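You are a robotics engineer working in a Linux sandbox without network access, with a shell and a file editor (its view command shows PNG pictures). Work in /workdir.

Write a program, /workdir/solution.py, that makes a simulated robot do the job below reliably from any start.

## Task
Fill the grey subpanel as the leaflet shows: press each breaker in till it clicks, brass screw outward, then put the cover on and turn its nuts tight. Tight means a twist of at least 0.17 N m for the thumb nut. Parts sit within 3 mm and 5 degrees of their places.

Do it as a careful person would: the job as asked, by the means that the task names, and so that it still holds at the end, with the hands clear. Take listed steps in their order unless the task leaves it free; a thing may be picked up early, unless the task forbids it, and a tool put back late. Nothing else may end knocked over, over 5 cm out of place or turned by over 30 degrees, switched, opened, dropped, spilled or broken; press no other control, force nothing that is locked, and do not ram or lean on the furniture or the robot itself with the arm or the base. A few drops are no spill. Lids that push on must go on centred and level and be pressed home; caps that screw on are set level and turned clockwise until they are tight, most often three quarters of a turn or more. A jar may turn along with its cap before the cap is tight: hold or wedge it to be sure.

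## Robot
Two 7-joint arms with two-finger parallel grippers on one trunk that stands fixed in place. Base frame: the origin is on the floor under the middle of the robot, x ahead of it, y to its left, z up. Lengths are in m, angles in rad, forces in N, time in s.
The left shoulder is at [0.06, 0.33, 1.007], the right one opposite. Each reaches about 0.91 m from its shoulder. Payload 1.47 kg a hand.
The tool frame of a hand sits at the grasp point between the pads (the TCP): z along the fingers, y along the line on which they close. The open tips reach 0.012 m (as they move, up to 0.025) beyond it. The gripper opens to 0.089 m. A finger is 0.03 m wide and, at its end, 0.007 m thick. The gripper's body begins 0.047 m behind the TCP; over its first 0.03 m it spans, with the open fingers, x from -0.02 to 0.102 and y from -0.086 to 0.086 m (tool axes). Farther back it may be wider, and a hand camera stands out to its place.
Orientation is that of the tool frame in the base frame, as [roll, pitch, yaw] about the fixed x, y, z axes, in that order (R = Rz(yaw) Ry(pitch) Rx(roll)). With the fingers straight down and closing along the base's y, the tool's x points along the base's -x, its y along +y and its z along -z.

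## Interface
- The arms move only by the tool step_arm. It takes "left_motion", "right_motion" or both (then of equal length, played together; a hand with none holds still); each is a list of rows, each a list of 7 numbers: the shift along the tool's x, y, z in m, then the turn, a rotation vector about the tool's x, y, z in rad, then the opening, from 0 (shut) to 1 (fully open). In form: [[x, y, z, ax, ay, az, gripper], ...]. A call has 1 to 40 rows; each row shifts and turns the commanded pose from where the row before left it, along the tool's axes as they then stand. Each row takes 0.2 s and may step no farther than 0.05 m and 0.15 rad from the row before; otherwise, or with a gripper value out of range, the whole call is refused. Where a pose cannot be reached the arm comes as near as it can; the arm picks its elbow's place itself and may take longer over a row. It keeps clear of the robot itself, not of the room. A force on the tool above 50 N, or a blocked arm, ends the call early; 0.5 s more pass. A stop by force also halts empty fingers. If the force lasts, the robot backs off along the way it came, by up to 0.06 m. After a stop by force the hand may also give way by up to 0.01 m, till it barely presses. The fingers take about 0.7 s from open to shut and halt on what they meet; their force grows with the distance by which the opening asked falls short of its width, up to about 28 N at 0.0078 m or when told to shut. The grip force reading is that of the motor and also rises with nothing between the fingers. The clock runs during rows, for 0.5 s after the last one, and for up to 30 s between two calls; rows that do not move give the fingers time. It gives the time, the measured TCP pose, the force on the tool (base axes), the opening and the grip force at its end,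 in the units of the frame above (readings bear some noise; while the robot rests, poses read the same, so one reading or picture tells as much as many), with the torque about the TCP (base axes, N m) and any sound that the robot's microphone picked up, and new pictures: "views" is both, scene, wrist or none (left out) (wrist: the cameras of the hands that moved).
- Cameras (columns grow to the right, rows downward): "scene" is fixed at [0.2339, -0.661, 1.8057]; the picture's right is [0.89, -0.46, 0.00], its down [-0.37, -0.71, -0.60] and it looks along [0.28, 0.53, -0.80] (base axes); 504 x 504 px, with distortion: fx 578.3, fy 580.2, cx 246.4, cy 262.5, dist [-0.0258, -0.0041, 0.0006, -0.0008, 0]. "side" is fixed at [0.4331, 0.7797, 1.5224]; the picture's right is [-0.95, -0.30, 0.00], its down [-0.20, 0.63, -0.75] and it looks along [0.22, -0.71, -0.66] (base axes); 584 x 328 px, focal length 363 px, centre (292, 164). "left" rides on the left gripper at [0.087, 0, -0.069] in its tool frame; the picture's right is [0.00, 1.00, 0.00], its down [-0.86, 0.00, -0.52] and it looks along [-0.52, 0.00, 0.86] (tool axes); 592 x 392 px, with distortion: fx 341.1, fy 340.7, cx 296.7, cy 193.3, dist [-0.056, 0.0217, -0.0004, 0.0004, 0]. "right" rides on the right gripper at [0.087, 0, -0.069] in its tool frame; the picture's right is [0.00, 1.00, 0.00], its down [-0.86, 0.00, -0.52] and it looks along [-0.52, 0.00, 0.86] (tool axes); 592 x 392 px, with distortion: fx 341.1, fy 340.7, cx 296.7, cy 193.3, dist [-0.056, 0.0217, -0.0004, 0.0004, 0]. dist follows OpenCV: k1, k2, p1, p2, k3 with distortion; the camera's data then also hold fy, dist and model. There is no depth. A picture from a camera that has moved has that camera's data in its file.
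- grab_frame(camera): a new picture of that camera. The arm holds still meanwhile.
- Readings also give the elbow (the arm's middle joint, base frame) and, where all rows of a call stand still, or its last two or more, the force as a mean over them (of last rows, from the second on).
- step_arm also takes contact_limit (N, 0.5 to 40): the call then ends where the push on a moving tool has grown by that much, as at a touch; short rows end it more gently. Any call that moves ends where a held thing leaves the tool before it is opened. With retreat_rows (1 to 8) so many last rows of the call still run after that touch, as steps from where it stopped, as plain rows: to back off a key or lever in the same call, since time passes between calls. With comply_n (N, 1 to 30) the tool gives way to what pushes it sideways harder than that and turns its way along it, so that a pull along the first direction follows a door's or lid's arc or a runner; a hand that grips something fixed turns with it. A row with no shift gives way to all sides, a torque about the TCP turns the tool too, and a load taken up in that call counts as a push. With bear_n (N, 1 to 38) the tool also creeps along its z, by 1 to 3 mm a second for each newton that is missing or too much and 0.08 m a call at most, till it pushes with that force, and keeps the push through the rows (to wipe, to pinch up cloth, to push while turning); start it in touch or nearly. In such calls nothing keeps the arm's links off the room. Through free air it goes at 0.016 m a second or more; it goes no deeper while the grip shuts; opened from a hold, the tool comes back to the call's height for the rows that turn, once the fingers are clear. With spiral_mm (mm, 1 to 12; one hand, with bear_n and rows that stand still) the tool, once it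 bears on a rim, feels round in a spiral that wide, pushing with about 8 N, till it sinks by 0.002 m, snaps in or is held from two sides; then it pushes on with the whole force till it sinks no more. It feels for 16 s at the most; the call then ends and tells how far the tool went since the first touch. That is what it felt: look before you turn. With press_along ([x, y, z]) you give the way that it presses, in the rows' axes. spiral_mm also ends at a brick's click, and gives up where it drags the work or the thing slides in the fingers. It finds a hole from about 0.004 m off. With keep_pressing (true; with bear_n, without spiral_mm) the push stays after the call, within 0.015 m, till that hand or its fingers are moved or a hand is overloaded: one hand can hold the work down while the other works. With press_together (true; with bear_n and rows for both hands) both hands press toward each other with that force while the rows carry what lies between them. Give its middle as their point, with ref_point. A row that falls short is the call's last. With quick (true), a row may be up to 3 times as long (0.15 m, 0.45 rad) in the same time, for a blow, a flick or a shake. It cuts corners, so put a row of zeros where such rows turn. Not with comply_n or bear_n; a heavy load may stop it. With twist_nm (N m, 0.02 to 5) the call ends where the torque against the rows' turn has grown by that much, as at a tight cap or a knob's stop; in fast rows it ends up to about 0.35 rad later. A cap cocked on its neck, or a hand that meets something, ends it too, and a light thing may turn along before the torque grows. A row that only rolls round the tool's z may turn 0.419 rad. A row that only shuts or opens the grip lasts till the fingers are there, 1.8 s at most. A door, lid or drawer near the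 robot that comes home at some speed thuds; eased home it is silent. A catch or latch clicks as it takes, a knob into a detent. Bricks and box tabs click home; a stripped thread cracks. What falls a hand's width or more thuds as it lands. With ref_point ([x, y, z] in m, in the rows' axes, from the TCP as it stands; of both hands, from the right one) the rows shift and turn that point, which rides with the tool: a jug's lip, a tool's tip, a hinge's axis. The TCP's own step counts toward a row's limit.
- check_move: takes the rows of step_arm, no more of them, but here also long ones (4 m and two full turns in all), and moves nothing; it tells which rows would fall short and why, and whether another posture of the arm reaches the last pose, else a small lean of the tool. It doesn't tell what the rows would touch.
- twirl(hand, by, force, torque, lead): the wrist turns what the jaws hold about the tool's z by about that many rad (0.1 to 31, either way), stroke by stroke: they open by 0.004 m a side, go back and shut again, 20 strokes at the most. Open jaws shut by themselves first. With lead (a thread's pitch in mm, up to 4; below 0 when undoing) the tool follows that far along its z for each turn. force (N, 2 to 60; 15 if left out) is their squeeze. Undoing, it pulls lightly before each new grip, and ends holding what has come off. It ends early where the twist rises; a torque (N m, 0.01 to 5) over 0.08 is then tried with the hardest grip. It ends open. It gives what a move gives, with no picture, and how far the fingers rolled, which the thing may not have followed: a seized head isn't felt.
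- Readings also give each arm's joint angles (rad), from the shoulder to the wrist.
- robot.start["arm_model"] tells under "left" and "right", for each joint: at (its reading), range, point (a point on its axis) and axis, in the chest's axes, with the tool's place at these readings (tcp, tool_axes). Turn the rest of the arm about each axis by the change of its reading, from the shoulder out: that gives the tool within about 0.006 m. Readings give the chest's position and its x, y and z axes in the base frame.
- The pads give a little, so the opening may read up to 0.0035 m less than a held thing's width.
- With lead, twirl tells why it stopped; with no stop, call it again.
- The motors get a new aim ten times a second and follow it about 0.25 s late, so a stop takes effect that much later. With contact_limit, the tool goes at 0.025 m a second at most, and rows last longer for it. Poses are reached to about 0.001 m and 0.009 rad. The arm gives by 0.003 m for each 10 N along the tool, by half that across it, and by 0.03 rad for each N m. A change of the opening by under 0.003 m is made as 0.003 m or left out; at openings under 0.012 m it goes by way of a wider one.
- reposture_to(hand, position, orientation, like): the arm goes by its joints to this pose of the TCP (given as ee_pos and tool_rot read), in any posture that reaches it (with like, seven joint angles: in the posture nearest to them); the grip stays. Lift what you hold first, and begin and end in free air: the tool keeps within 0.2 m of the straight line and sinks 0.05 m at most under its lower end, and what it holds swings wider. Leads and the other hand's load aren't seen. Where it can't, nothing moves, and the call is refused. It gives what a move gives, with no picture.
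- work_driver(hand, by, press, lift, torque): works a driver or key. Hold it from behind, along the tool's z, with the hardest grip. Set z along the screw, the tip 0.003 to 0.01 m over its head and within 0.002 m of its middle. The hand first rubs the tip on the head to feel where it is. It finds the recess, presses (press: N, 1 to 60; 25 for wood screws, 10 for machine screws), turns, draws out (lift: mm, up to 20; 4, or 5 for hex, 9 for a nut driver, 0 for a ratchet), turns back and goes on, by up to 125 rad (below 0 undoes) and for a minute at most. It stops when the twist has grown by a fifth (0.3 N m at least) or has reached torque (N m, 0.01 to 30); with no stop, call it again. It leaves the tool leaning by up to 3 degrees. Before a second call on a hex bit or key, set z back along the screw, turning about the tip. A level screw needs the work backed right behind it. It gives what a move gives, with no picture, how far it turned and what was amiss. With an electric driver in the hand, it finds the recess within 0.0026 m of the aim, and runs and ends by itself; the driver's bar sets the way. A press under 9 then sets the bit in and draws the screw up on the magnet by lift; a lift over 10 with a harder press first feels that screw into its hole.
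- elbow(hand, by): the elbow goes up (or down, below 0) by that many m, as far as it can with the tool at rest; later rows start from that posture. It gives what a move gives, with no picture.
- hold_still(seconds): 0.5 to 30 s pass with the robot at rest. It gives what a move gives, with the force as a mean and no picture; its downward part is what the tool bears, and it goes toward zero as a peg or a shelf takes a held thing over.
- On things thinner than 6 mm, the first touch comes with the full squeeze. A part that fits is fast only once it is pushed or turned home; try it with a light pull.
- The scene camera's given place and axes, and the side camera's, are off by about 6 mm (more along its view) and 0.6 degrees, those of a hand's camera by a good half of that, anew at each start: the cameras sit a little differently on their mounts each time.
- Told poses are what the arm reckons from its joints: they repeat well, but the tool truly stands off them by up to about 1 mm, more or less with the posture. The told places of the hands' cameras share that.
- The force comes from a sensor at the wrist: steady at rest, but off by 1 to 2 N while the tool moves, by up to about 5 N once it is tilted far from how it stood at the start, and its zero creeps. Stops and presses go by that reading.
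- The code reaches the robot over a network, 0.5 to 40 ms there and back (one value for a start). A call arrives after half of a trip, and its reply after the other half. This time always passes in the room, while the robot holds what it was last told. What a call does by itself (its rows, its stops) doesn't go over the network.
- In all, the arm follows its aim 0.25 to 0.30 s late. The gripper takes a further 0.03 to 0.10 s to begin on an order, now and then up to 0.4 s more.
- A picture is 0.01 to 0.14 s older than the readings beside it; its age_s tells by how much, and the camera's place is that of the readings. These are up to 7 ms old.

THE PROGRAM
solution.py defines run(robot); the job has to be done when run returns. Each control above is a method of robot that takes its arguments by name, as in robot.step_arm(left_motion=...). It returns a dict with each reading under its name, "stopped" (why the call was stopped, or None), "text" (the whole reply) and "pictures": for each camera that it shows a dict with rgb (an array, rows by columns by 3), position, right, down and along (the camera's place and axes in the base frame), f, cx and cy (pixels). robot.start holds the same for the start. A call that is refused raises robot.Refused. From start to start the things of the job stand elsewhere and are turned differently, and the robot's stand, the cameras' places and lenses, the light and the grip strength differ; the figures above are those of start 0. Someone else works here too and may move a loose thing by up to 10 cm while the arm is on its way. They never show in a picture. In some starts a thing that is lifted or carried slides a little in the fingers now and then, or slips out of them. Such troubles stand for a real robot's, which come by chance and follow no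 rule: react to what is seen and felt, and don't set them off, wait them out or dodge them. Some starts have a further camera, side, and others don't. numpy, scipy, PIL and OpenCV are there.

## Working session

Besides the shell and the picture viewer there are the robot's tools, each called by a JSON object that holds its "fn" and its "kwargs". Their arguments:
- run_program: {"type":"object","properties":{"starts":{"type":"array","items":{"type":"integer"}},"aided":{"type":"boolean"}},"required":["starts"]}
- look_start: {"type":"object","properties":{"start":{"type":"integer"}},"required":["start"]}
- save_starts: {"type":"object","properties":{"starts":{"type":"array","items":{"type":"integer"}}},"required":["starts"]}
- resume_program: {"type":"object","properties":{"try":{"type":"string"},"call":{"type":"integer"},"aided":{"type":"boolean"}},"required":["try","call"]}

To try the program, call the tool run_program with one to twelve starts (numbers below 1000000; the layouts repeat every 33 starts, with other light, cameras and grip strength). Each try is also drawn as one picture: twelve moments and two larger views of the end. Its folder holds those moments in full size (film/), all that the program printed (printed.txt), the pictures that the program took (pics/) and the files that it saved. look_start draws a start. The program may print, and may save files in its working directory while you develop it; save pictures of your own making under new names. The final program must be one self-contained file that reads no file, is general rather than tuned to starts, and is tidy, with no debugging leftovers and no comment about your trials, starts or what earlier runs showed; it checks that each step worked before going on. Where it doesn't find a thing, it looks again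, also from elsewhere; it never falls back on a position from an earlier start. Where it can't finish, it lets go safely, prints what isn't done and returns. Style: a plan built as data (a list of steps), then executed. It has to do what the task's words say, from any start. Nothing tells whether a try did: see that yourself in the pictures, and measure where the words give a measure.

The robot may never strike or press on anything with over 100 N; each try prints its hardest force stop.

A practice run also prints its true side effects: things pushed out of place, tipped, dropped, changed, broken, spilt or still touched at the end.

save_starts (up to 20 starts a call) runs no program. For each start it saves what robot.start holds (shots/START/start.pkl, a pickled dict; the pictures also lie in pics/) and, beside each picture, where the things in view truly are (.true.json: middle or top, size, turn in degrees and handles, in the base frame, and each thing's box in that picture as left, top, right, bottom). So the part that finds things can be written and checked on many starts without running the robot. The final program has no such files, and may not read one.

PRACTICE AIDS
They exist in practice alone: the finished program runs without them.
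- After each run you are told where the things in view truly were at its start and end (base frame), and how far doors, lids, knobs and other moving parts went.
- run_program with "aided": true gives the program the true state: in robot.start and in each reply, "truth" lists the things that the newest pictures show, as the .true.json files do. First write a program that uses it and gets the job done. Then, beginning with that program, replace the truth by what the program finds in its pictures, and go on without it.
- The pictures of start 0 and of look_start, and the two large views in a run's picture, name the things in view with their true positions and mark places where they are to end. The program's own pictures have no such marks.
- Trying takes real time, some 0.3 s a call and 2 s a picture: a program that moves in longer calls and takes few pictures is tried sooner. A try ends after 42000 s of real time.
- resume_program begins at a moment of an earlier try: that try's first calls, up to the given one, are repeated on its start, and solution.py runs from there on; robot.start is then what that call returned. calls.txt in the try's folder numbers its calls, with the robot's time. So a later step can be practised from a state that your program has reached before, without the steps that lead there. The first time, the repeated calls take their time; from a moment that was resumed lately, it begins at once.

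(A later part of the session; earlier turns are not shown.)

View /workdir/runs/020_start203/film.png

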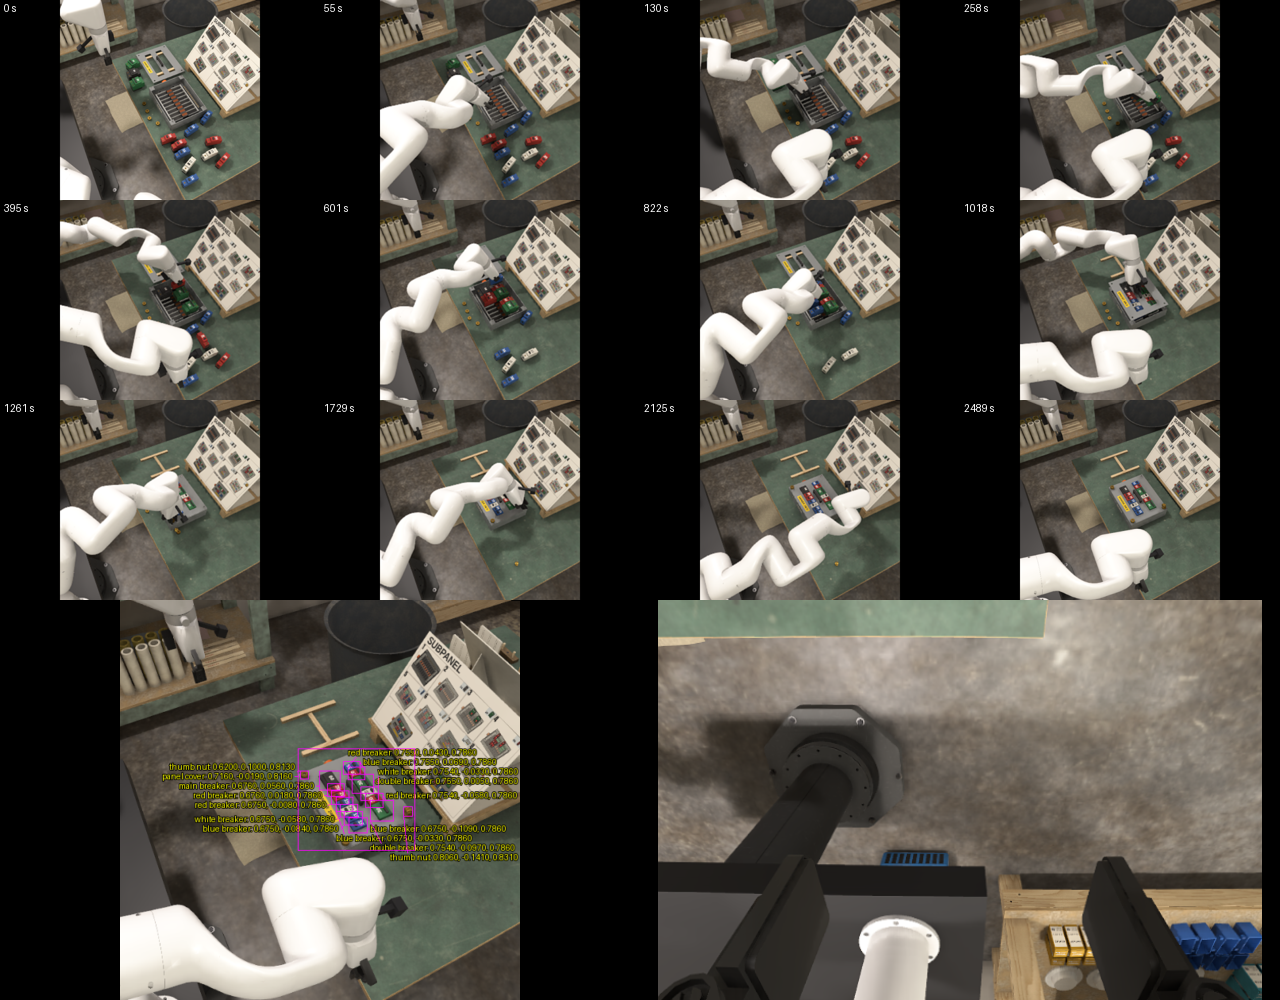

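```bash
cd /workdir; cat > tmp/lg.sh <<'EOF'
#!/bin/bash
# brief log
grep -vE "follow (flat|hand|free|level) [a-z]+ ok|  v[0-9]+ panel|touch free|touch HIT|let go|  stroke|twist stop" "$1" | cut -c1-${2:-190}
EOF
chmod +x tmp/lg.sh; tmp/lg.sh runs/020_start201/log.txt | head -90
```

```text
    0 c0 STEP find the panel real 0
   34 c18  calib [715.9 -19.6 740.2  -0.1   0.1  -0. ] [ 2.1 -0.9 -1.7 -0.1  0.5 -0.2] 0.83
   67 c37  calib [714.4 -20.6 740.4   0.    0.1  -0.1] [ 0.8 -1.1 -6.8 -0.2 -0.5 -0.1] 0.88
   67 c37 STEP find the parts real 96
   67 c37 STEP press the main breaker into slot 1 of the near row real 158
   67 c38  HOP main [586.8 297.6 775.6] tilt 0 left final c1.3 w50/59 lean 25>25 wind 1>28 slack 299>143
press the main breaker into slot 1 of the near row: things do not lie as they did
  104 c41  RECOVER 1 v19
  113 c48  recovered; missing {}
  113 c49  HOP main [597.6 326.5 773.9] tilt 0 left final c1.3 w50/59 lean 25>25 wind -0>28 slack 289>143
  160 c94    ! snap 
  160 c94   snap after F [-1.2  0.3 21.4] now [-5.   2.7 27.2]
  161 c95 STEP press the double breaker into slot 3 of the far row real 258
  161 c96  HOP double [583.2 197.5 775.7] tilt 0 left final c2.6 w50/59 lean 20>20 wind -160>28 slack 96>33
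  222 c150    ! snap 
  222 c150   snap after F [-2.2  1.4 19.1] now [-3.8  2.6 23.7]
  223 c151 STEP press the double breaker into slot 7 of the far row real 331
  223 c153  HOP double [586.2 396.9 775.3] tilt 0 left stage [570. 212.] tilt 0 c4.8 w50/59 lean 25>25 wind 0>-82 slack 296>228
  248 c167    check right hand would fall short: row 6 (row 6: the arm would meet the other arm; short by 0.018 m and 0.0 rad; another posture of the arm reaches the last pose)
  248 c168    check right hand would fall short: row 6 (row 6: the arm would meet the other arm; short by 0.02 m and 0.0 rad; another posture of the arm reaches the last pose)
  248 c169    check right hand would fall short: row 6 (row 6: the arm would meet the other arm; short by 0.016 m and 0.0 rad; another posture of the arm reaches the last pose)
  248 c170  HOP double [570.  210.1 775.6] tilt 0 left final c2.8 w50/59 lean 35>35 wind 124>38 slack 126>27
  265 c177    !  stopped in row 11 (left hand): the held thing left the tool; the commanded pose is now the measured one
press the double breaker into slot 7 of the far row: the double slipped from the fingers
  265 c177  RECOVER 1 v41
  265 c177   forget double [680.2  35.6 876.2] truth[-44.2  16.4 -43.2] tilt 61
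  274 c183   found double [638.   51.9 832.6] tilt 62 trust 0.85 truth[-1.  -0.9 -0.6] tilt 62
  274 c183  recovered; missing {}
  274 c184  HOP nut [561.4  72.4 747.5] tilt 0 left stage [552.  50.] tilt 0 c23.1 w22/36 lean 30>30 wind 38>17 slack 260>271
  320 c198  HOP nut [550.3  50.  748. ] tilt 0 left stage [546.  50.] tilt 0 c22.9 w22/36 lean 30>30 wind 25>21 slack 268>274
  344 c213  HOP nut [545.5  49.3 747.9] tilt 0 left stage [558. 122.] tilt 0 c22.6 w22/36 lean 25>25 wind 35>4 slack 251>285
  369 c227  HOP nut [550.2   8.4 747.6] tilt 0 right stage [546.  -4.] tilt 0 c22.6 w22/36 lean 25>25 wind -33>3 slack 218>240
  400 c244  HOP nut [557.2 120.3 747.9] tilt 0 left stage [552. 122.] tilt 0 c22.7 w22/36 lean 25>25 wind 9>6 slack 285>291
  430 c260  HOP nut [546.4  -2.9 748. ] tilt 0 right stage [546.  -4.] tilt 0 c22.6 w22/36 lean 25>25 wind -10>8 slack 238>239
press the double breaker into slot 7 of the far row: the double will not come to hand
  460 c274  RECOVER 2 v62
  468 c280  recovered; missing {}
  468 c281  HOP nut [550.1  -0.1 747.8] tilt 0 right stage [558. -22.] tilt 0 c22.8 w22/36 lean 25>25 wind -16>5 slack 232>240
  493 c295  HOP nut [561.  -21.7 747.8] tilt 0 right stage [558. -34.] tilt 0 c22.9 w22/36 lean 25>25 wind 3>-14 slack 237>244
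  517 c309  HOP nut [551.5 119.6 747.9] tilt 0 left stage [564. 146.] tilt 0 c23.0 w22/36 lean 25>25 wind -14>-9 slack 288>288
  547 c325  HOP nut [560.1 -31.7 747.9] tilt 0 right stage [546. -28.] tilt 0 c22.7 w22/36 lean 25>25 wind 14>19 slack 241>249
  577 c341  HOP nut [545.8 -27.9 747.8] tilt 0 right stage [546.  -4.] tilt 0 c22.8 w22/36 lean 25>25 wind 21>-38 slack 248>225
  603 c356  HOP nut [546.9  -3.  747.8] tilt 0 right stage [546. -10.] tilt 0 c22.8 w22/36 lean 25>25 wind -18>-17 slack 235>240
  618 c363    !  stopped in row 4 (right hand): the held thing left the tool; the commanded pose is now the measured one
press the double breaker into slot 7 of the far row: the nut slipped from the fingers
  618 c363  RECOVER 3 v81
  618 c363   forget nut [547.1  -2.3 777.3] truth[  0.9   0.3 -30.3] tilt 0
  627 c370   found nut [547.6  -2.1 747.2] tilt 4 trust 1.00 truth[ 0.4  0.1 -0.2] tilt 0
  649 c387  recovered; missing {}
  649 c388    check right hand would fall short: row 6, 7, 8 (row 6: the arm would meet the other arm; short by 0.027 m and 0.122 rad; no clear posture reaches the last pose from here; it do
  649 c389    check right hand would fall short: row 6, 7, 8 (row 6: the arm would meet the other arm; short by 0.049 m and 0.07 rad; no clear posture reaches the last pose from here; it doe
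  649 c390    check right hand would fall short: row 6, 7, 8 (row 6: the arm would meet the other arm; short by 0.044 m and 0.052 rad; another posture of the arm reaches the last pose)
  649 c391    check right hand would fall short: row 6, 7, 8 (row 6: the arm would meet the other arm; short by 0.044 m and 0.017 rad; another posture of the arm reaches the last pose)
  649 c392  HOP nut [547.6  -2.1 747.2] tilt 4 right stage [564. -22.] tilt 0 c23.0 w22/36 lean 29>25 wind -3>-11 slack 249>233
  684 c411  HOP nut [561.6 145.  747.9] tilt 0 left stage [558. 152.] tilt 0 c22.8 w22/36 lean 25>25 wind 1>-8 slack 290>295
  714 c427  HOP nut [563.7 149.1 747.9] tilt 0 left stage [558. 164.] tilt 0 c23.0 w22/36 lean 25>25 wind 3>11 slack 290>299
  737 c440  HOP nut [559.1 -49.5 747.8] tilt 0 right stage [546.  -4.] tilt 0 c23.5 w22/36 lean 25>25 wind 17>-18 slack 250>237
  750 c444   v102 follow flat nut FAILED [0. 0. 0. 0. 0. 0.] e0.65 c0.33 s0.29  truth[-3.1 -2.5  3.2] tilt 90
  750 c444   forget nut [559.1 -49.5 747.8] truth[-3.1 -2.5  3.2] tilt 90
press the double breaker into slot 7 of the far row: things do not lie as they did
  750 c444  RECOVER 4 v102
  759 c451   found nut [546.2 -76.3 732.5] tilt 9 trust 1.00 truth[ 9.8 24.3 18.5] tilt 90
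  759 c451  recovered; missing {}
  759 c452  HOP nut [550.7 163.8 747.9] tilt 0 left stage [558. 170.] tilt 0 c22.7 w22/36 lean 20>20 wind -22>-3 slack 285>285
  782 c461    !  stopped in row 6 (left hand): the held thing left the tool; the commanded pose is now the measured one
press the double breaker into slot 7 of the far row: the nut slipped from the fingers
  782 c461  RECOVER 5 v106
  782 c461   forget nut [555.7 169.1 847.8] 
  790 c467   v109 follow flat nut FAILED [0. 0. 0. 0. 0. 0.] e0.38 c0.33 s0.29  
  790 c467   forget nut [546.2 -76.3 732.5] 
  790 c467   found nut [594.3 233.4 747.8] tilt 0 trust 0.81 
  790 c467   found nut [552.7 -69.6 733.5] tilt 76 trust 1.00 
  790 c467  recovered; missing {}
  790 c468  HOP nut [549.6 -71.6 748.2] tilt 0 right stage [ 540. -106.] tilt 0 c22.9 w22/36 lean 25>25 wind -9>55 slack 271>262
press the double breaker into slot 7 of the far row: things do not lie as they did
  804 c472  RECOVER 6 v110
  835 c496  recovered; missing {}
  835 c497  HOP nut [548.5 -73.7 748.2] tilt 0 right stage [564. -88.] tilt 0 c22.6 w22/36 lean 25>25 wind 35>-30 slack 260>257
press the double breaker into slot 7 of the far row: things do not lie as they did
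  851 c501  RECOVER 7 v122
  860 c508  recovered; missing {}
  860 c509  HOP nut [548.6 -73.6 748.2] tilt 0 right stage [540. -88.] tilt 0 c22.8 w22/36 lean 25>25 wind -36>-20 slack 260>283
press the double breaker into slot 7 of the far row: things do not lie as they did
  870 c512  RECOVER 8 v126
  879 c519  recovered; missing {}
  879 c520    check left hand would fall short: row 3, 4, 5, 6, 7, 8 (row 3: the arm would meet the other arm; short by 0.094 m and 0.192 rad; no clear posture reaches the last pose from her
  879 c521    check left hand would fall short: row 3, 4, 5, 6, 7 (row 3: the arm would meet the other arm; short by 0.094 m and 0.192 rad; no clear posture reaches the last pose from here; 
  879 c522  HOP nut [548.5 -73.6 748.3] tilt 0 right stage [540. -88.] tilt 0 c23.1 w22/36 lean 30>30 wind -51>-3 slack 258>302
press the double breaker into slot 7 of the far row: the fingers met something
  892 c527  RECOVER 9 v130
```

```bash
cd /workdir; tmp/lg.sh runs/020_start202/log.txt | grep -v "check .*other arm" | head -120
```

```text
    0 c0 STEP find the panel real 0
   34 c18  calib [714.9 -19.7 741.1   0.1   0.    0.2] [-2.8  1.4  4.9 -0.1  0.2 -0.2] 0.84
   67 c37  calib [714.7 -20.1 738.8   0.   -0.   -0.2] [ 0.9  1.4 -5.6  0.3  0.3 -0.2] 0.87
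   67 c37 STEP find the parts real 101
   67 c37 STEP press the main breaker into slot 1 of the near row real 162
   67 c38  HOP main [604.9 300.  776.7] tilt 0 left final c1.3 w50/59 lean 25>25 wind 2>28 slack 281>143
  141 c77    ! snap 
  141 c77   snap after F [-0.9  0.2 17.1] now [-4.7  1.  22.8]
  143 c78 STEP press the double breaker into slot 3 of the far row real 242
  143 c80  HOP double [579.4 193.6 776.5] tilt 0 left stage [576. 188.] tilt 0 c4.6 w50/59 lean 25>25 wind 7>-73 slack 289>231
  167 c97  HOP double [575.9 189.2 776.3] tilt 0 left final c1.8 w50/59 lean 25>25 wind 128>29 slack 126>49
  215 c137    ! snap 
  215 c137   snap after F [-1.5  0.2 15. ] now [-3.   0.8 19.9]
  216 c138 STEP press the double breaker into slot 7 of the far row real 334
  216 c140  HOP double [567.4 379.2 777. ] tilt 0 left stage [570. 206.] tilt 0 c4.8 w50/59 lean 25>25 wind -24>-77 slack 311>235
  240 c157  HOP double [570.  206.6 776.3] tilt 0 left final c2.9 w50/59 lean 35>35 wind 128>38 slack 116>26
  286 c195    ! snap 
  286 c195   snap after F [-1.   0.6 13.1] now [-0.5  1.  16.8]
  288 c196 STEP press the red breaker into slot 2 of the far row real 428
  288 c233  HOP white [ 721.7 -351.4  774.4] tilt 0 right stage [ 708. -358.] tilt 0 c22.7 w25/34 lean 25>25 wind 9>11 slack 165>178
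  317 c248    check right hand would fall short: row 7, 8 (row 7: joint 1 at its end (1 is at the shoulder); short by 0.016 m and 0.052 rad; another posture of the arm reaches the last pose)
  317 c249  HOP red [ 733.  -303.7  774.4] tilt 0 right stage [576. 164.] tilt 0 c4.7 w25/34 lean 25>25 wind 1>57 slack 154>75
  346 c272    check right hand would fall short: row 4, 5, 6 (row 4: joint 1 at its end (1 is at the shoulder); short by 0.001 m and 0.175 rad; another posture of the arm reaches the last po
  346 c273    check right hand would fall short: row 16 (row 16: joint 1 at its end (1 is at the shoulder); short by 0.012 m and 0.0 rad; another posture of the arm reaches the last pose)
  346 c274    check right hand would fall short: row 17 (row 17: joint 1 at its end (1 is at the shoulder); short by 0.012 m and 0.0 rad; another posture of the arm reaches the last pose)
  346 c275    check right hand would fall short: row 11, 12, 13, 14, 15 (row 11: joint 1 at its end (1 is at the shoulder); short by 0.007 m and 0.052 rad; another posture of the arm reaches
  346 c276    check right hand would fall short: row 9, 10, 11, 12, 13, 14 (row 9: joint 1 at its end (1 is at the shoulder); short by 0.01 m and 0.087 rad; another posture of the arm reache
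  346 c277    check right hand would fall short: row 4, 5, 6 (row 4: joint 1 at its end (1 is at the shoulder); short by 0.001 m and 0.175 rad; another posture of the arm reaches the last po
  346 c278    check right hand would fall short: row 16 (row 16: joint 1 at its end (1 is at the shoulder); short by 0.012 m and 0.0 rad; another posture of the arm reaches the last pose)
  346 c279    check right hand would fall short: row 17 (row 17: joint 1 at its end (1 is at the shoulder); short by 0.012 m and 0.0 rad; another posture of the arm reaches the last pose)
  346 c280    check right hand would fall short: row 4, 5, 6 (row 4: joint 1 at its end (1 is at the shoulder); short by 0.002 m and 0.157 rad; another posture of the arm reaches the last po
  346 c281    check right hand would fall short: row 18 (row 18: joint 1 at its end (1 is at the shoulder); short by 0.012 m and 0.0 rad; another posture of the arm reaches the last pose)
  346 c282    check right hand would fall short: row 18 (row 18: joint 1 at its end (1 is at the shoulder); short by 0.012 m and 0.0 rad; another posture of the arm reaches the last pose)
  346 c283    check right hand would fall short: row 10, 11 (row 10: joint 1 at its end (1 is at the shoulder); short by 0.07 m and 0.244 rad; another posture of the arm reaches the last pos
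  346 c284    check right hand would fall short: row 10, 11 (row 10: joint 1 at its end (1 is at the shoulder); short by 0.036 m and 0.14 rad; another posture of the arm reaches the last pos
  346 c285    check right hand would fall short: row 9, 10 (row 9: joint 1 at its end (1 is at the shoulder); short by 0.086 m and 0.244 rad; another posture of the arm reaches the last pose
  346 c286    check right hand would fall short: row 10, 11 (row 10: joint 1 at its end (1 is at the shoulder); short by 0.073 m and 0.175 rad; another posture of the arm reaches the last po
  346 c287    check right hand would fall short: row 9, 10 (row 9: joint 1 at its end (1 is at the shoulder); short by 0.084 m and 0.175 rad; another posture of the arm reaches the last pose
  346 c288    check right hand would fall short: row 9, 10 (row 9: joint 1 at its end (1 is at the shoulder); short by 0.091 m and 0.192 rad; another posture of the arm reaches the last pose
  346 c289    check right hand would fall short: row 9, 10 (row 9: joint 1 at its end (1 is at the shoulder); short by 0.105 m and 0.244 rad; another posture of the arm reaches the last pose
  346 c290    check right hand would fall short: row 10, 11 (row 10: joint 1 at its end (1 is at the shoulder); short by 0.084 m and 0.175 rad; another posture of the arm reaches the last po
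  346 c291    check right hand would fall short: row 10, 11 (row 10: joint 1 at its end (1 is at the shoulder); short by 0.068 m and 0.14 rad; another posture of the arm reaches the last pos
  346 c292    check right hand would fall short: row 9, 10 (row 9: joint 1 at its end (1 is at the shoulder); short by 0.103 m and 0.209 rad; another posture of the arm reaches the last pose
  346 c293    check right hand would fall short: row 10, 11 (row 10: joint 1 at its end (1 is at the shoulder); short by 0.07 m and 0.227 rad; another posture of the arm reaches the last pos
  346 c294    check right hand would fall short: row 9, 10 (row 9: joint 1 at its end (1 is at the shoulder); short by 0.094 m and 0.175 rad; another posture of the arm reaches the last pose
  346 c295    check right hand would fall short: row 9, 10 (row 9: joint 1 at its end (1 is at the shoulder); short by 0.082 m and 0.192 rad; another posture of the arm reaches the last pose
  346 c296    check right hand would fall short: row 10, 11 (row 10: joint 1 at its end (1 is at the shoulder); short by 0.097 m and 0.227 rad; another posture of the arm reaches the last po
  346 c297    check right hand would fall short: row 10, 11 (row 10: joint 1 at its end (1 is at the shoulder); short by 0.081 m and 0.244 rad; another posture of the arm reaches the last po
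  346 c298    check right hand would fall short: row 9, 10 (row 9: joint 1 at its end (1 is at the shoulder); short by 0.105 m and 0.209 rad; another posture of the arm reaches the last pose
  346 c299    check right hand would fall short: row 10, 11 (row 10: joint 1 at its end (1 is at the shoulder); short by 0.109 m and 0.244 rad; another posture of the arm reaches the last po
  346 c300    check right hand would fall short: row 9, 10 (row 9: joint 1 at its end (1 is at the shoulder); short by 0.083 m and 0.227 rad; another posture of the arm reaches the last pose
  346 c301    check right hand would fall short: row 9, 10 (row 9: joint 1 at its end (1 is at the shoulder); short by 0.094 m and 0.157 rad; another posture of the arm reaches the last pose
  346 c302    check right hand would fall short: row 9, 10 (row 9: joint 1 at its end (1 is at the shoulder); short by 0.099 m and 0.175 rad; another posture of the arm reaches the last pose
  346 c303    check right hand would fall short: row 10, 11 (row 10: joint 1 at its end (1 is at the shoulder); short by 0.067 m and 0.244 rad; another posture of the arm reaches the last po
  346 c304    check right hand would fall short: row 9, 10 (row 9: joint 1 at its end (1 is at the shoulder); short by 0.099 m and 0.175 rad; another posture of the arm reaches the last pose
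  346 c305    check right hand would fall short: row 10, 11 (row 10: joint 1 at its end (1 is at the shoulder); short by 0.108 m and 0.209 rad; another posture of the arm reaches the last po
  346 c306    check right hand would fall short: row 10, 11 (row 10: joint 1 at its end (1 is at the shoulder); short by 0.032 m and 0.122 rad; another posture of the arm reaches the last po
  346 c307    check right hand would fall short: row 9, 10 (row 9: joint 1 at its end (1 is at the shoulder); short by 0.07 m and 0.192 rad; another posture of the arm reaches the last pose)
  346 c308  HOP nut [558.4  74.5 748. ] tilt 0 right stage [558.  74.] tilt 0 c22.6 w22/36 lean 25>25 wind -15>-0 slack 181>184
  373 c322  HOP red [578.2 160.4 775. ] tilt 0 left final c1.5 w25/34 lean 20>20 wind -79>26 slack 203>50
  415 c355    ! snap 
  415 c355   snap after F [-0.6  0.1 10.7] now [-0.8  1.1 14.2]
  416 c356 STEP press the red breaker into slot 6 of the far row real 643
  416 c366    check left hand would fall short: row 2, 3, 4, 5, 6 (row 2: joint 1 at its end (1 is at the shoulder); short by 0.042 m and 0.0 rad; another posture of the arm reaches the last
  416 c369    check left hand would fall short: row 2, 3, 4, 5, 6 (row 2: joint 1 at its end (1 is at the shoulder); short by 0.042 m and 0.0 rad; another posture of the arm reaches the last
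  416 c370    check left hand would fall short: row 2, 3, 4, 5, 6 (row 2: joint 1 at its end (1 is at the shoulder); short by 0.042 m and 0.0 rad; another posture of the arm reaches the last
  416 c371    check left hand would fall short: row 2, 3, 4, 5, 6 (row 2: joint 1 at its end (1 is at the shoulder); short by 0.042 m and 0.0 rad; another posture of the arm reaches the last
  416 c373    check left hand would fall short: row 2, 3, 4, 5, 6 (row 2: joint 1 at its end (1 is at the shoulder); short by 0.042 m and 0.0 rad; another posture of the arm reaches the last
  416 c374    check left hand would fall short: row 2, 3, 4, 5, 6 (row 2: joint 1 at its end (1 is at the shoulder); short by 0.042 m and 0.0 rad; another posture of the arm reaches the last
  416 c377    check left hand would fall short: row 2, 3, 4, 5, 6 (row 2: joint 1 at its end (1 is at the shoulder); short by 0.042 m and 0.0 rad; another posture of the arm reaches the last
  416 c380    check left hand would fall short: row 2, 3, 4, 5, 6 (row 2: joint 1 at its end (1 is at the shoulder); short by 0.042 m and 0.0 rad; another posture of the arm reaches the last
  416 c382    check left hand would fall short: row 2, 3, 4, 5, 6 (row 2: joint 1 at its end (1 is at the shoulder); short by 0.042 m and 0.0 rad; another posture of the arm reaches the last
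  416 c383  HOP white [ 710.6 -356.4  775.5] tilt 0 right stage [ 702. -358.] tilt 0 c22.6 w25/34 lean 25>25 wind 11>-30 slack 175>175
  445 c399  HOP red [ 710.1 -417.7  774.4] tilt 0 right stage [ 732. -292.] tilt 0 c4.6 w25/34 lean 25>25 wind -10>-96 slack 170>48
  467 c411  HOP red [ 732.2 -292.5  775. ] tilt 0 right final c1.7 w25/34 lean 20>20 wind 101>-24 slack 39>57
  504 c439    ! snap 
  504 c439   snap after F [-0.1 -0.9 16.2] now [-0.5 -2.4 21.5]
  506 c440 STEP press the red breaker into slot 4 of the near row real 780
  506 c441  HOP red [ 563.4 -257.3  775. ] tilt 0 right final c0.6 w25/34 lean 25>25 wind -12>-33 slack 317>120
  553 c486    ! snap 
  553 c486   snap after F [ 1.  -0.3 23.1] now [ 0.3 -2.1 27.7]
  555 c487 STEP press the red breaker into slot 3 of the near row real 846
  555 c488  HOP red [ 599.1 -205.5  774.7] tilt 0 right final c1.9 w25/34 lean 30>30 wind -1>-35 slack 286>117
  588 c515    ! snap 
  588 c515   snap after F [ 0.5 -1.2 12. ] now [ 1.6 -0.6 16.1]
  589 c516 STEP press the blue breaker into slot 1 of the far row real 896
  589 c517    check right hand would fall short: row 11, 12, 13, 14 (row 11: joint 1 at its end (1 is at the shoulder); short by 0.021 m and 0.122 rad; another posture of the arm reaches the
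  589 c518    check right hand would fall short: row 9, 10, 11, 12, 13 (row 9: joint 1 at its end (1 is at the shoulder); short by 0.04 m and 0.279 rad; another posture of the arm reaches th
  589 c519    check right hand would fall short: row 11, 12, 13, 14 (row 11: joint 1 at its end (1 is at the shoulder); short by 0.026 m and 0.157 rad; another posture of the arm reaches the
  589 c520    check right hand would fall short: row 9, 10, 11, 12, 13 (row 9: joint 1 at its end (1 is at the shoulder); short by 0.033 m and 0.227 rad; another posture of the arm reaches t
  589 c521    check right hand would fall short: row 11, 12, 13, 14 (row 11: joint 1 at its end (1 is at the shoulder); short by 0.021 m and 0.122 rad; another posture of the arm reaches the
  589 c522    check right hand would fall short: row 9, 10, 11, 12, 13 (row 9: joint 1 at its end (1 is at the shoulder); short by 0.04 m and 0.279 rad; another posture of the arm reaches th
  589 c523  HOP blue [ 610.  -318.9  775. ] tilt 0 right stage [ 552. -208.] tilt 0 c4.3 w25/34 lean 25>25 wind 9>77 slack 276>254
  614 c540    check right hand would fall short: row 13, 14 (row 13: joint 1 at its end (1 is at the shoulder); short by 0.083 m and 0.436 rad; another posture of the arm reaches the last po
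  614 c541    check right hand would fall short: row 13, 14 (row 13: joint 1 at its end (1 is at the shoulder); short by 0.079 m and 0.436 rad; another posture of the arm reaches the last po
  614 c542    check right hand would fall short: row 12, 13, 14 (row 12: joint 1 at its end (1 is at the shoulder); short by 0.003 m and 0.017 rad; another posture of the arm reaches the las
  614 c543    check right hand would fall short: row 12, 13, 14, 15 (row 12: joint 1 at its end (1 is at the shoulder); short by 0.015 m and 0.087 rad; another posture of the arm reaches the
  614 c544    check right hand would fall short: row 12, 13, 14, 15 (row 12: joint 1 at its end (1 is at the shoulder); short by 0.018 m and 0.105 rad; another posture of the arm reaches the
  614 c545    check right hand would fall short: row 12, 13, 14, 15 (row 12: joint 1 at its end (1 is at the shoulder); short by 0.015 m and 0.087 rad; another posture of the arm reaches the
  614 c546  HOP blue [ 600.3 -409.6  774.1] tilt 0 right stage [ 618. -226.] tilt 0 c4.6 w25/34 lean 25>25 wind 9>112 slack 281>123
  639 c560  HOP blue [ 551.9 -206.9  775. ] tilt 0 left final c1.5 w25/34 lean 25>25 wind -61>24 slack 54>80
  688 c598    ! snap 
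  688 c598   snap after F [-1.3 -0.1 14.9] now [-2.3 -0.2 19.9]
  689 c599 STEP press the blue breaker into slot 7 of the near row real 1030
  689 c600  HOP blue [ 812.8 -228.5  775.1] tilt 0 right final c0.6 w25/34 lean 25>25 wind 15>-26 slack 65>156
  739 c641    ! snap 
  739 c641   snap after F [ 0.6 -0.5 17.7] now [-3.2 -3.1 24.4]
  740 c642 STEP press the blue breaker into slot 5 of the near row real 1096
  740 c643  HOP blue [ 708.6 -222.7  775.3] tilt 0 right final c1.9 w25/34 lean 30>30 wind -10>-31 slack 181>145
  775 c675    ! snap 
  775 c675   snap after F [ 0.2 -2.5 22.9] now [-1.3 -4.3 28.8]
  777 c676 STEP press the blue breaker into slot 8 of the near row real 1145
  777 c677  HOP blue [ 618.8 -224.5  776.1] tilt 0 right final c2.2 w25/34 lean 30>30 wind 113>-24 slack 117>179
  814 c710    ! snap 
  814 c710   snap after F [ 0.5 -1.  11.9] now [-1.5 -2.3 18.1]
  816 c711 STEP press the white breaker into slot 5 of the far row real 1195
  816 c712    check right hand would fall short: row 14, 15 (row 14: joint 1 at its end (1 is at the shoulder); short by 0.01 m and 0.07 rad; another posture of the arm reaches the last pose
  816 c713    check right hand would fall short: row 14, 15 (row 14: joint 1 at its end (1 is at the shoulder); short by 0.006 m and 0.035 rad; another posture of the arm reaches the last po
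  816 c714    check right hand would fall short: row 14, 15 (row 14: joint 1 at its end (1 is at the shoulder); short by 0.01 m and 0.07 rad; another posture of the arm reaches the last pose
  816 c716  HOP white [ 594.4 -364.2  775. ] tilt 0 right stage [ 558. -226.] tilt 0 c4.4 w25/34 lean 25>25 wind 4>75 slack 292>255
```

```bash
cd /workdir; awk '/STEP put the cover/{f=1} f' runs/020_start202/log.txt | grep -v "check " | awk '/stroke [0-9]+ False/{n++; next} {if(n){print "   ("n" free strokes)"; n=0}; print}' | cut -c1-200 | head -110
```

```text
  924 c807 STEP put the cover on real 1339
  924 c808  HOP cover [770.5 301.1 767. ] tilt 0 left final c3.9 w12/32 lean 25>25 wind -97>-70 slack 9>26
  934 c811   touch free [ 1.7 -0.2 -0.8] F [-0.3  0.4 -0.1] 
  934 c812   v127 follow flat cover ok [-1.3  0.1 -1.7  0.2  0.1  0.4] e0.81 c0.90 s0.34  truth[0.8 0.8 1.7] tilt 0
  938 c814   touch free [-0.7 -0.2 -0. ] F [-0.6  0.4  0. ] 
  944 c818   v128 follow hand cover ok [ 0.1 -0.4  0.4 -0.3  0.1  0.2] e0.76 c0.83 s0.21  truth[0.2 1.2 1.9] tilt 0
  944 c818   v128 panel [-0.1 -0.  -1.4  0.1  0.1  0. ] e0.00
  952 c826   touch free [-0.1 -0.2 -0.2] F [-0.7  0.4 -4.6] seat[-0.1 -0.2 21.8 -0.1  0.   0.2]
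  952 c827   v129 follow hand cover ok [-0.3 -0.1  0.2  0.1  0.1 -0. ] e0.76 c0.81 s0.21  truth[0.5 0.3 1.3] tilt 0
  952 c827   v129 panel [-0.7 -0.9 -1.4  0.1 -0.  -0. ] e0.00
  960 c835   touch HIT [ 1.  -0.5  5.8] F [-0.7 -0.1 -2.3] seat[ 1.  -0.7 -0.1 -0.3 -0.1  0.1]
  960 c835   let go seat [ 1.  -0.7 -0.1 -0.3 -0.1  0.1] F [-0.7 -0.1 -2.3]
  962 c838   v130 panel [-0.4 -0.4 -1.5  0.2  0.  -0. ] e0.00
  962 c838   v130 follow free cover ok [-0.1  0.4 -0.5  0.4  0.3 -0.2] e0.90 c0.81 s0.18 seat[ 0.5 -0.7 -0.5  0.1  0.2 -0.1] truth[-0.1  0.2  0.9] tilt 0
  962 c838 STEP turn nut 1 tight real 1385
  962 c839  HOP nut [554.2   2.6 747.7] tilt 0 left final c0.6 w22/36 lean 25>25 wind 8>-6 slack 232>95
  970 c841   touch free [-0.2  0.7  0.6] F [ 0.  -0.1 -0.1] 
  970 c842   v131 follow flat nut ok [-0.7 -0.7  0.1  0.  -0.  22.8] e0.88 c0.42 s0.29  truth[ 0.5  1.1 -0.9] tilt 0
  970 c842   v131 follow flat nut ok [-0.1 -1.3 -0.1  0.  -0.  -2.2] e0.90 c0.61 s0.29  truth[-13.5  51.7  -0.2] tilt 0
  975 c845   touch free [-0.5  0.2  0.5] F [-0.2 -0.1  0.2] 
  980 c849   v132 follow hand nut ok [ 0.  -0.3  0.8 -2.1 -2.1 -0. ] e0.78 c0.38 s0.20  truth[ 0.4  0.7 -0.7] tilt 0
  980 c849   v132 panel [-1.1 -1.2 -0.8  0.1 -0.  -0.2] e0.97
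  988 c857   touch free [ 1.8  3.7 -0.2] F [-0.4  0.2 -0.5] seat[  1.9   3.5  14.8  -0.3   0.5 166. ]
  988 c858   v133 follow hand nut ok [-2.   1.8 -2.9 12.2 12.6 -0. ] e0.86 c0.39 s0.21  truth[ 2.3 -0.2  2.2] tilt 3
  988 c858   v133 panel [-1.  -1.7  1.   0.2 -0.  -0.1] e0.97
  991 c860   touch HIT [ 0.2 -0.9 16.8] F [-0.1  0.1  0. ] seat[ -0.4  -0.1  10.5   2.   -1.6 166. ]
  992 c862   v134 follow hand nut ok [-0.3 -0.3 -0.7  0.4  0.4  0. ] e0.68 c0.36 s0.21  truth[ 2.7 -0.1  2.9] tilt 12
  992 c862   v134 panel [-1.8 -2.   2.4 -0.2 -0.1 -0.1] e1.00
  995 c865   touch HIT [ 0.1  0.6 13.7] F [-0.7  0.9  0.2] seat[  0.1   0.7   7.6   0.   -0.3 165.9]
  995 c865   let go seat [  0.1   0.7   7.6   0.   -0.3 165.9] F [-0.7  0.9  0.2]
  996 c866    ! thud 
  997 c868   v135 panel [-1.7 -1.   1.2 -0.1 -0.2 -0. ] e1.00
  997 c868   v135 follow free nut FAILED [0. 0. 0. 0. 0. 0.] e0.16 c0.14 s0.24 seat[ -0.1  -0.1   9.1   0.1  -0.1 165.8] truth[-56.3 217.1 -77.1] tilt 0
  997 c868   forget nut [ 618.3 -141.1  824.1] truth[-56.3 217.1 -77.1] tilt 0
turn nut 1 tight: the nut does not sit on its seat
  997 c868  RECOVER 1 v135
  999 c869    ! thud, thud, thud, thud 
 1008 c874    REPOSTURE None
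 1009 c876   v138 follow flat nut ok [ -0.2   1.8   0.   -0.   -0.  -35.6] e0.84 c0.73 s0.36  
 1009 c876   found nut [630.5 -60.8 825. ] tilt 86 trust 0.71 
 1009 c876  recovered; missing {}
 1009 c877  HOP nut [567.5 -48.7 747.2] tilt 0 left stage [546. -70.] tilt 0 c22.6 w22/36 lean 25>25 wind 14>15 slack 190>194
 1031 c879   touch free [-0.   1.   0.4] F [-0.2  0.3 -0.2] 
 1031 c880   v139 follow flat nut ok [  0.8   0.6   0.3   0.    0.  -43.1] e0.90 c0.45 s0.29  
 1031 c880   v139 follow flat nut ok [ 0.5 -0.8  0.1 -0.  -0.  -3. ] e0.96 c0.63 s0.29  
 1031 c880   v139 follow flat nut FAILED [0. 0. 0. 0. 0. 0.] e0.26 c0.76 s0.32  
 1031 c880   forget nut [630.5 -60.8 825. ] 
 1035 c882   touch free [-0.6  0.2 -0.4] F [-0.1  0.1  0. ] 
 1039 c886   v140 follow hand nut ok [ 0.8 -0.4  1.7 -1.8 -3.3 -0. ] e0.92 c0.36 s0.21  
 1046 c888   touch HIT [ 1.7 -0.9  8.3] F [-0.2  0.5  0.2] seat[-70.4  70.2 -65.1  -0.3  -0.3  32.4]
 1046 c888   let go seat [-70.4  70.2 -65.1  -0.3  -0.3  32.4] F [-0.2  0.5  0.2]
 1048 c891   v141 follow flat nut ok [ 0.7 -1.1  0.1 -0.   0.  -1.4] e0.90 c0.73 s0.29  
 1048 c892  HOP nut [546.7 -71.1 747.5] tilt 0 left final c0.6 w22/36 lean 25>25 wind 13>-5 slack 193>97
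 1054 c894   touch free [-0.3  0.1  0.1] F [ 0.   0.3 -0.1] 
 1054 c895   v142 follow flat nut ok [ -0.1   0.3   0.    0.    0.  -20.4] e0.75 c0.46 s0.29  
 1057 c896   touch free [-0.3 -0.3 -0.1] F [ 0.   0.2 -0.2] 
 1062 c900   v143 follow hand nut ok [ 1.1 -1.2  2.5 -2.4 -2.4  0. ] e0.89 c0.32 s0.19  
 1062 c900   v143 panel [-0.4 -0.6  0.6 -0.  -0.1 -0.2] e0.91
 1068 c906   touch free [ 0.7 -0.3 -0.5] F [-0.2  0.3 -0.4] seat[ 0.8 -0.1 14.5  0.3 -0.2 15. ]
 1068 c907   v144 follow hand nut ok [-0.2  0.1 -0.2  3.3  3.4  0. ] e0.83 c0.31 s0.19  
 1068 c907   v144 panel [-0.5 -0.6  0.5  0.  -0.  -0.1] e0.69
 1072 c911   touch HIT [ 0.8 -0.  13.2] F [0.2 0.2 0.4] seat[ 0.8  0.   7.1  0.1  0.1 15.1]
 1072 c911   let go seat [ 0.8  0.   7.1  0.1  0.1 15.1] F [0.2 0.2 0.4]
 1074 c914   v145 panel [-0.3 -0.4  0.5 -0.  -0.1 -0.2] e0.91
 1074 c914   v145 follow free nut ok [ -1.7   2.1  -5.8   5.7   4.3 -31.9] e0.92 c0.60 s0.28 seat[ -1.2   2.6   1.4   6.3   3.6 -16.8] 
 1083 c917   v146 panel [-0.8  0.6  0.8  0.1 -0.   0.1] e1.00
 1089 c919   touch free [ 0.  -0.7 -0.2] F [ 0.4 -0.8 -0.2] 
   (10 free strokes)
 1206 c967    twist stop stopped in row 22 (right hand): the torque grew by the amount asked; the commanded pose is M [0.05, -0.05, -0.14] F [2.5 0.7 0.5]
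 1209 c969   stroke 167 True
 1212 c972    twist stop stopped in row 3 (right hand): the torque grew by the amount asked; the commanded pose is  M [0.16, 0.03, -0.15] F [ 0.3 -1.3  0.5]
 1214 c974   stroke 17 True
 1215 c976   v147 panel [ 0.5  0.1  1.1  0.2 -0.1  0.2] e0.74
 1215 c976   v147 follow level nut ok [ -1.1   1.7   3.2  -0.   -0.  -15. ] e0.88 c0.96 s0.29 seat[ -1.1   1.7   3.2  -0.   -0.1 -15. ] 
 1215 c976   forget nut [ 619.  -138.6  815.5] 
turn nut 1 tight: the nut is not down tight
 1215 c976  RECOVER 2 v147
 1226 c982   v150 follow flat nut ok [ 0.9 -1.2 -0.  -0.  -0.   0.7] e0.98 c0.90 s0.36  
 1226 c982   found nut [ 619.3 -139.7  818.1] tilt 3 trust 0.97 
 1226 c982   found nut [626.5 -47.  882.9] tilt 89 trust 0.87 
 1226 c982  recovered; missing {}
 1243 c984   v151 panel [-0.1 -0.3  1.  -0.  -0.3  0.1] e0.00
 1248 c986   touch free [-0.2 -0.5  0.1] F [ 0.2 -0.7  0.4] 
 1251 c988    twist stop stopped in row 5 (right hand): the torque grew by the amount asked; the commanded pose is  M [0.11, 0.27, -0.11] F [ 0.3 -1.1  1.2]
 1253 c990   stroke 25 True
 1256 c993    twist stop stopped in row 2 (right hand): the torque grew by the amount asked; the commanded pose is  M [0.17, 0.03, -0.02] F [-0.3 -0.3  1.2]
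 1258 c995   stroke 0 True
 1259 c997   v152 panel [ 0.2  0.   1.6  0.1 -0.   0.1] e0.90
 1259 c997   v152 follow level nut ok [-0.7  1.4  5.7 -0.  -0.  -0.7] e0.96 c0.83 s0.29 seat[-0.7  1.4  5.7 -0.  -0.  -0.7] 
 1259 c997   forget nut [ 619.1 -138.8  818.6] 
turn nut 1 tight: the nut is not down tight
 1259 c997  RECOVER 3 v152
 1269 c1003   found nut [ 619.5 -140.4  812.3] tilt 3 trust 0.94 
 1290 c1020   v163 follow flat nut FAILED [0. 0. 0. 0. 0. 0.] e0.14 c0.42 s0.59  
 1290 c1020   forget nut [626.5 -47.  882.9] 
 1290 c1020  recovered; missing {'nut': 1}
 1316 c1023   v164 panel [-0.7  0.7  0.8  0.1 -0.1  0.1] e1.00
 1322 c1025   touch free [ 0.9 -0.8  0.2] F [ 0.4 -0.5  0.2] 
 1325 c1028    twist stop stopped in row 2 (right hand): the torque grew by the amount asked; the commanded pose is  M [0.1, 0.0, -0.1] F [-0.6 -1.6  0.9]
 1327 c1030   stroke 0 True
 1330 c1032    twist stop stopped in row 5 (right hand): the torque grew by the amount asked; the commanded pose is  M [0.13, 0.09, 0.01] F [-0.6 -2.3  1.4]
 1332 c1034   stroke 25 True
 1333 c1036   v165 panel [ 0.3 -0.2  0.9  0.2 -0.1  0.2] e0.73
 1333 c1036   v165 follow level nut ok [-0.7  0.5  1.1  0.   0.   0.8] e0.92 c0.96 s0.29 seat[-0.6  0.5  1.1  0.   0.   0.8] 
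 1333 c1036 STEP turn nut 2 tight real 1820
 1333 c1037  HOP nut [561.6  75.9 747.3] tilt 0 left final c0.6 w22/36 lean 25>25 wind -18>-9 slack 260>221
 1344 c1040   touch free [-0.7  0.1 -0.8] F [ 0.1  0.5 -0.1] 
 1344 c1041   v166 follow flat nut ok [ 0.1  0.2  0.1  0.   0.  -5.7] e0.90 c0.52 s0.29  
 1348 c1043   touch free [ 0.1 -1.   0.1] F [ 0.4  0.  -0.2] 
 1353 c1047   v167 follow hand nut ok [ 0.9 -0.6  2.9 -1.5 -2.6 -0. ] e0.83 c0.34 s0.19  
```

```bash
cd /workdir; tmp/lg.sh runs/020_start203/log.txt | grep -vE "check |snap|STEP|HOP" | head -40;  awk '/STEP turn nut 3/{f=1} f' runs/020_start203/log.txt | grep -v "check " | awk '/stroke [0-9]+ False/{n++; next} {if(n){print "   ("n" free strokes)"; n=0}; print}' | cut -c1-200 | head -50
```

```text
   35 c18  calib [714.7 -21.6 740.6   0.2   0.1   0.1] [ 1.8 -1.  -3.  -0.3 -0.2 -0.1] 0.83
   67 c37  calib [715.4 -20.  740.8  -0.2  -0.   -0.3] [ 0.3  2.1 -2.2 -0.   0.2 -0.1] 0.78
press the blue breaker into slot 7 of the near row: the blue does not go down onto its seat
  691 c545  RECOVER 1 v94
  712 c558  recovered; missing {}
  860 c710   forget blue [ 675.3 -108.2  791.1] truth[ 0.7 -0.8 -0.1] tilt 11
press the blue breaker into slot 8 of the near row: the blue does not sit on its seat
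  860 c710  RECOVER 1 v121
  868 c716   found blue [ 675.6 -108.4  789.6] tilt 11 trust 0.82 truth[ 0.4 -0.6  1.4] tilt 11
  868 c716  recovered; missing {}
 1069 c886   v150 follow free nut FAILED [0. 0. 0. 0. 0. 0.] e0.10 c0.04 s0.28 seat[  0.3   0.5   7.   -0.   -0.2 -74.8] truth[-76.  149.4 -73.3] tilt 0
 1069 c886   forget nut [ 619.  -142.4  820.3] truth[-76.  149.4 -73.3] tilt 0
turn nut 1 tight: the nut does not sit on its seat
 1069 c886  RECOVER 1 v150
 1081 c892    REPOSTURE None
 1083 c894   found nut [ 635.4 -180.1  748.3] tilt 0 trust 0.81 truth[-92.4 187.1  -1.3] tilt 0
 1083 c894  recovered; missing {}
 1112 c918   forget nut [ 629.9 -167.   796.1] truth[  1.1   2.  -43.1] tilt 117
turn nut 1 tight: the nut does not sit on its seat
 1112 c918  RECOVER 2 v157
 1121 c924   found nut [ 633.9 -177.8  774.6] tilt 22 trust 0.70 truth[ -2.9  12.8 -21.6] tilt 117
 1121 c924  recovered; missing {}
 1294 c1027   forget nut [ 618.9 -138.2  817.8] truth[ 12.1 -26.8 -64.8] tilt 117
turn nut 1 tight: the nut is not down tight
 1294 c1027  RECOVER 3 v166
 1305 c1033   found nut [ 631.  -165.2  748.3] tilt 0 trust 0.87 truth[-0.   0.2  4.7] tilt 117
 1326 c1050  recovered; missing {}
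turn nut 1 tight: the fingers have no room to put the nut down
 1343 c1060  RECOVER 4 v179
 1364 c1074   v184 follow flat nut FAILED [0. 0. 0. 0. 0. 0.] e0.15 c0.46 s0.26  truth[ -3.3   9.  -20.9] tilt 117
 1364 c1074   forget nut [ 634.3 -174.   773.9] truth[ -3.3   9.  -20.9] tilt 117
 1364 c1074   found nut [ 621.  -142.6  810.5] tilt 6 trust 0.81 truth[ 10.  -22.4 -57.5] tilt 117
 1364 c1074  recovered; missing {}
 1601 c1205   forget nut [ 812.6 -138.3  813.6] truth[-111.6 -164.7  -62.6] tilt 90
turn nut 3 tight: the nut does not sit on its seat
 1601 c1205  RECOVER 1 v196
 1606 c1207    REPOSTURE None
 1613 c1213   v199 follow flat nut FAILED [0. 0. 0. 0. 0. 0.] e0.16 c0.04 s0.21  truth[  -1.  -205.8    2.7] tilt 90
 1613 c1213   forget nut [ 631.  -165.2  748.3] truth[  -1.  -205.8    2.7] tilt 90
 1613 c1213   found nut [ 809.7 -139.2  823.8] tilt 7 trust 0.97 truth[-179.7 -231.8  -72.8] tilt 90
 1562 c1173 STEP turn nut 3 tight real 2076
 1562 c1174  HOP nut [ 636.6 -180.3  748.2] tilt 0 right final c0.7 w22/36 lean 20>20 wind 83>-5 slack 147>35
 1573 c1177   touch free [1.8 0.7 0.2] F [-0.8  0.5 -0.7] 
 1573 c1178   v193 follow flat nut ok [-0.3 -0.3 -0.   0.   0.   0.4] e0.74 c0.92 s0.26  truth[-5.3 15.5  4.8] tilt 117
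 1578 c1181   touch free [-0.2 -0.7  1.3] F [-0.7  0.7 -0.6] 
 1584 c1185   v194 follow hand nut ok [ -7.7  -1.5 -23.2   5.3 -30.2   0.2] e0.53 c0.55 s0.31  truth[23.1  3.7 27.6] tilt 113
 1584 c1185   v194 panel [ 0.5  0.9  1.3 -0.1  0.2  0.2] e0.67
 1592 c1193   touch free [-26.6  -6.4  -0.5] F [-0.9  0.6 -0.4] seat[  -5.2   -2.8    7.5   27.7  -10.2 -117.8]
 1592 c1194   v195 follow hand nut ok [-0.2 -0.2  0.   0.  -0.1  0. ] e0.54 c0.60 s0.28  truth[25.4  4.2 24.7] tilt 106
 1592 c1194   v195 panel [-0.   1.5  0.1  0.1  0.2  0.1] e0.86
 1599 c1202   touch free [-24.7  -6.7  14.4] F [-0.8  0.4 -0.1] seat[  -3.3   -3.1    1.2   27.8  -10.4 -117.7]
 1599 c1202   let go seat [  -3.3   -3.1    1.2   27.8  -10.4 -117.7] F [-0.8  0.4 -0.1]
 1601 c1205   v196 panel [-0.1  1.4 -0.5  0.   0.3  0.2] e0.73
 1601 c1205   v196 follow free nut ok [ 8.5  3.8 -0.8 -2.   4.9 -0.4] e0.83 c0.93 s0.29 seat[   4.5    0.4    0.8   21.5   -9.6 -118.7] truth[-111.6 -164.7  -62.6] tilt 90
 1601 c1205   forget nut [ 812.6 -138.3  813.6] truth[-111.6 -164.7  -62.6] tilt 90
turn nut 3 tight: the nut does not sit on its seat
 1601 c1205  RECOVER 1 v196
 1606 c1207    REPOSTURE None
 1613 c1213   v199 follow flat nut FAILED [0. 0. 0. 0. 0. 0.] e0.16 c0.04 s0.21  truth[  -1.  -205.8    2.7] tilt 90
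 1613 c1213   forget nut [ 631.  -165.2  748.3] truth[  -1.  -205.8    2.7] tilt 90
 1613 c1213   found nut [ 809.7 -139.2  823.8] tilt 7 trust 0.97 truth[-179.7 -231.8  -72.8] tilt 90
 1613 c1213   found nut [893.4 -87.  835.8] tilt 107 trust 0.75 truth[-273.4  187.   -22.8] tilt 0
 1613 c1213  recovered; missing {}
 1629 c1215   v200 panel [-0.3  0.9  0.   0.   0.2  0.2] e0.77
 1634 c1217   touch free [ 0.7 -1.4  0.1] F [-1.8  1.  -0.9] 
   (32 free strokes)
 1924 c1359   v201 panel [-0.5  0.7 -0.  -0.  -0.  -0.2] e0.56
 1924 c1359   forget nut [ 809.  -139.7  814.3] truth[-179.  -231.3  -63.3] tilt 90
turn nut 3 tight: the nut is not down tight
 1924 c1359  RECOVER 2 v201
 1934 c1365   v204 follow flat nut ok [  0.3 -11.8  -0.1  -0.    0.   -0.1] e0.74 c0.75 s1.07  truth[-273.6  198.7  -22.7] tilt 0
 1934 c1365   found nut [ 909.7 -189.9  748.3] tilt 0 trust 0.60 truth[-279.7 -181.1    2.7] tilt 90
 1934 c1365  recovered; missing {}
 1934 c1366  HOP nut [893.6 -98.7 835.7] tilt 107 right stage [ 574.8 -396.1] tilt 90 c49.1 w22/36 lean 42>25 wind 160>19 slack 9>91
 1948 c1368   v205 follow flat nut FAILED [0. 0. 0. 0. 0. 0.] e0.25 c0.25 s0.29  truth[-273.6  198.7  -22.7] tilt 0
 1948 c1368   forget nut [893.6 -98.7 835.7] truth[-273.6  198.7  -22.7] tilt 0
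 1948 c1368   v205 follow flat nut FAILED [0. 0. 0. 0. 0. 0.] e0.31 c0.73 s0.32  truth[-279.7 -181.1    2.7] tilt 90
 1948 c1368   forget nut [ 909.7 -189.9  748.3] truth[-279.7 -181.1    2.7] tilt 90
turn nut 3 tight: things do not lie as they did
 1948 c1368  RECOVER 3 v205
 1962 c1374   found nut [ 810.7 -138.4  811.3] tilt 6 trust 0.95 truth[-180.7 -232.6  -60.3] tilt 90
 2005 c1391   v216 follow flat nut ok [  0.1  -2.2  -0.8  -0.   -0.  -13.5] e0.72 c0.79 s0.62  truth[-180.8 -230.5  -59.5] tilt 90
 2005 c1391   found nut [ 629.9 -370.5  748.4] tilt 0 trust 0.68 truth[ 0.1 -0.5  2.6] tilt 90
 2005 c1391  recovered; missing {}
 2015 c1394   v217 panel [ 0.5  0.9  0.9 -0.   0.1  0.2] e0.81
 2019 c1396   touch free [0.5 0.3 0.4] F [-1.7  0.7 -0.6] 
   (35 free strokes)
 2308 c1563   v218 panel [ 0.   0.2  0.3 -0.1 -0.1  0.1] e0.85
 2308 c1563   forget nut [ 810.  -139.7  814.8] truth[-180.  -231.3  -63.8] tilt 90
turn nut 3 tight: the nut is not down tight
```

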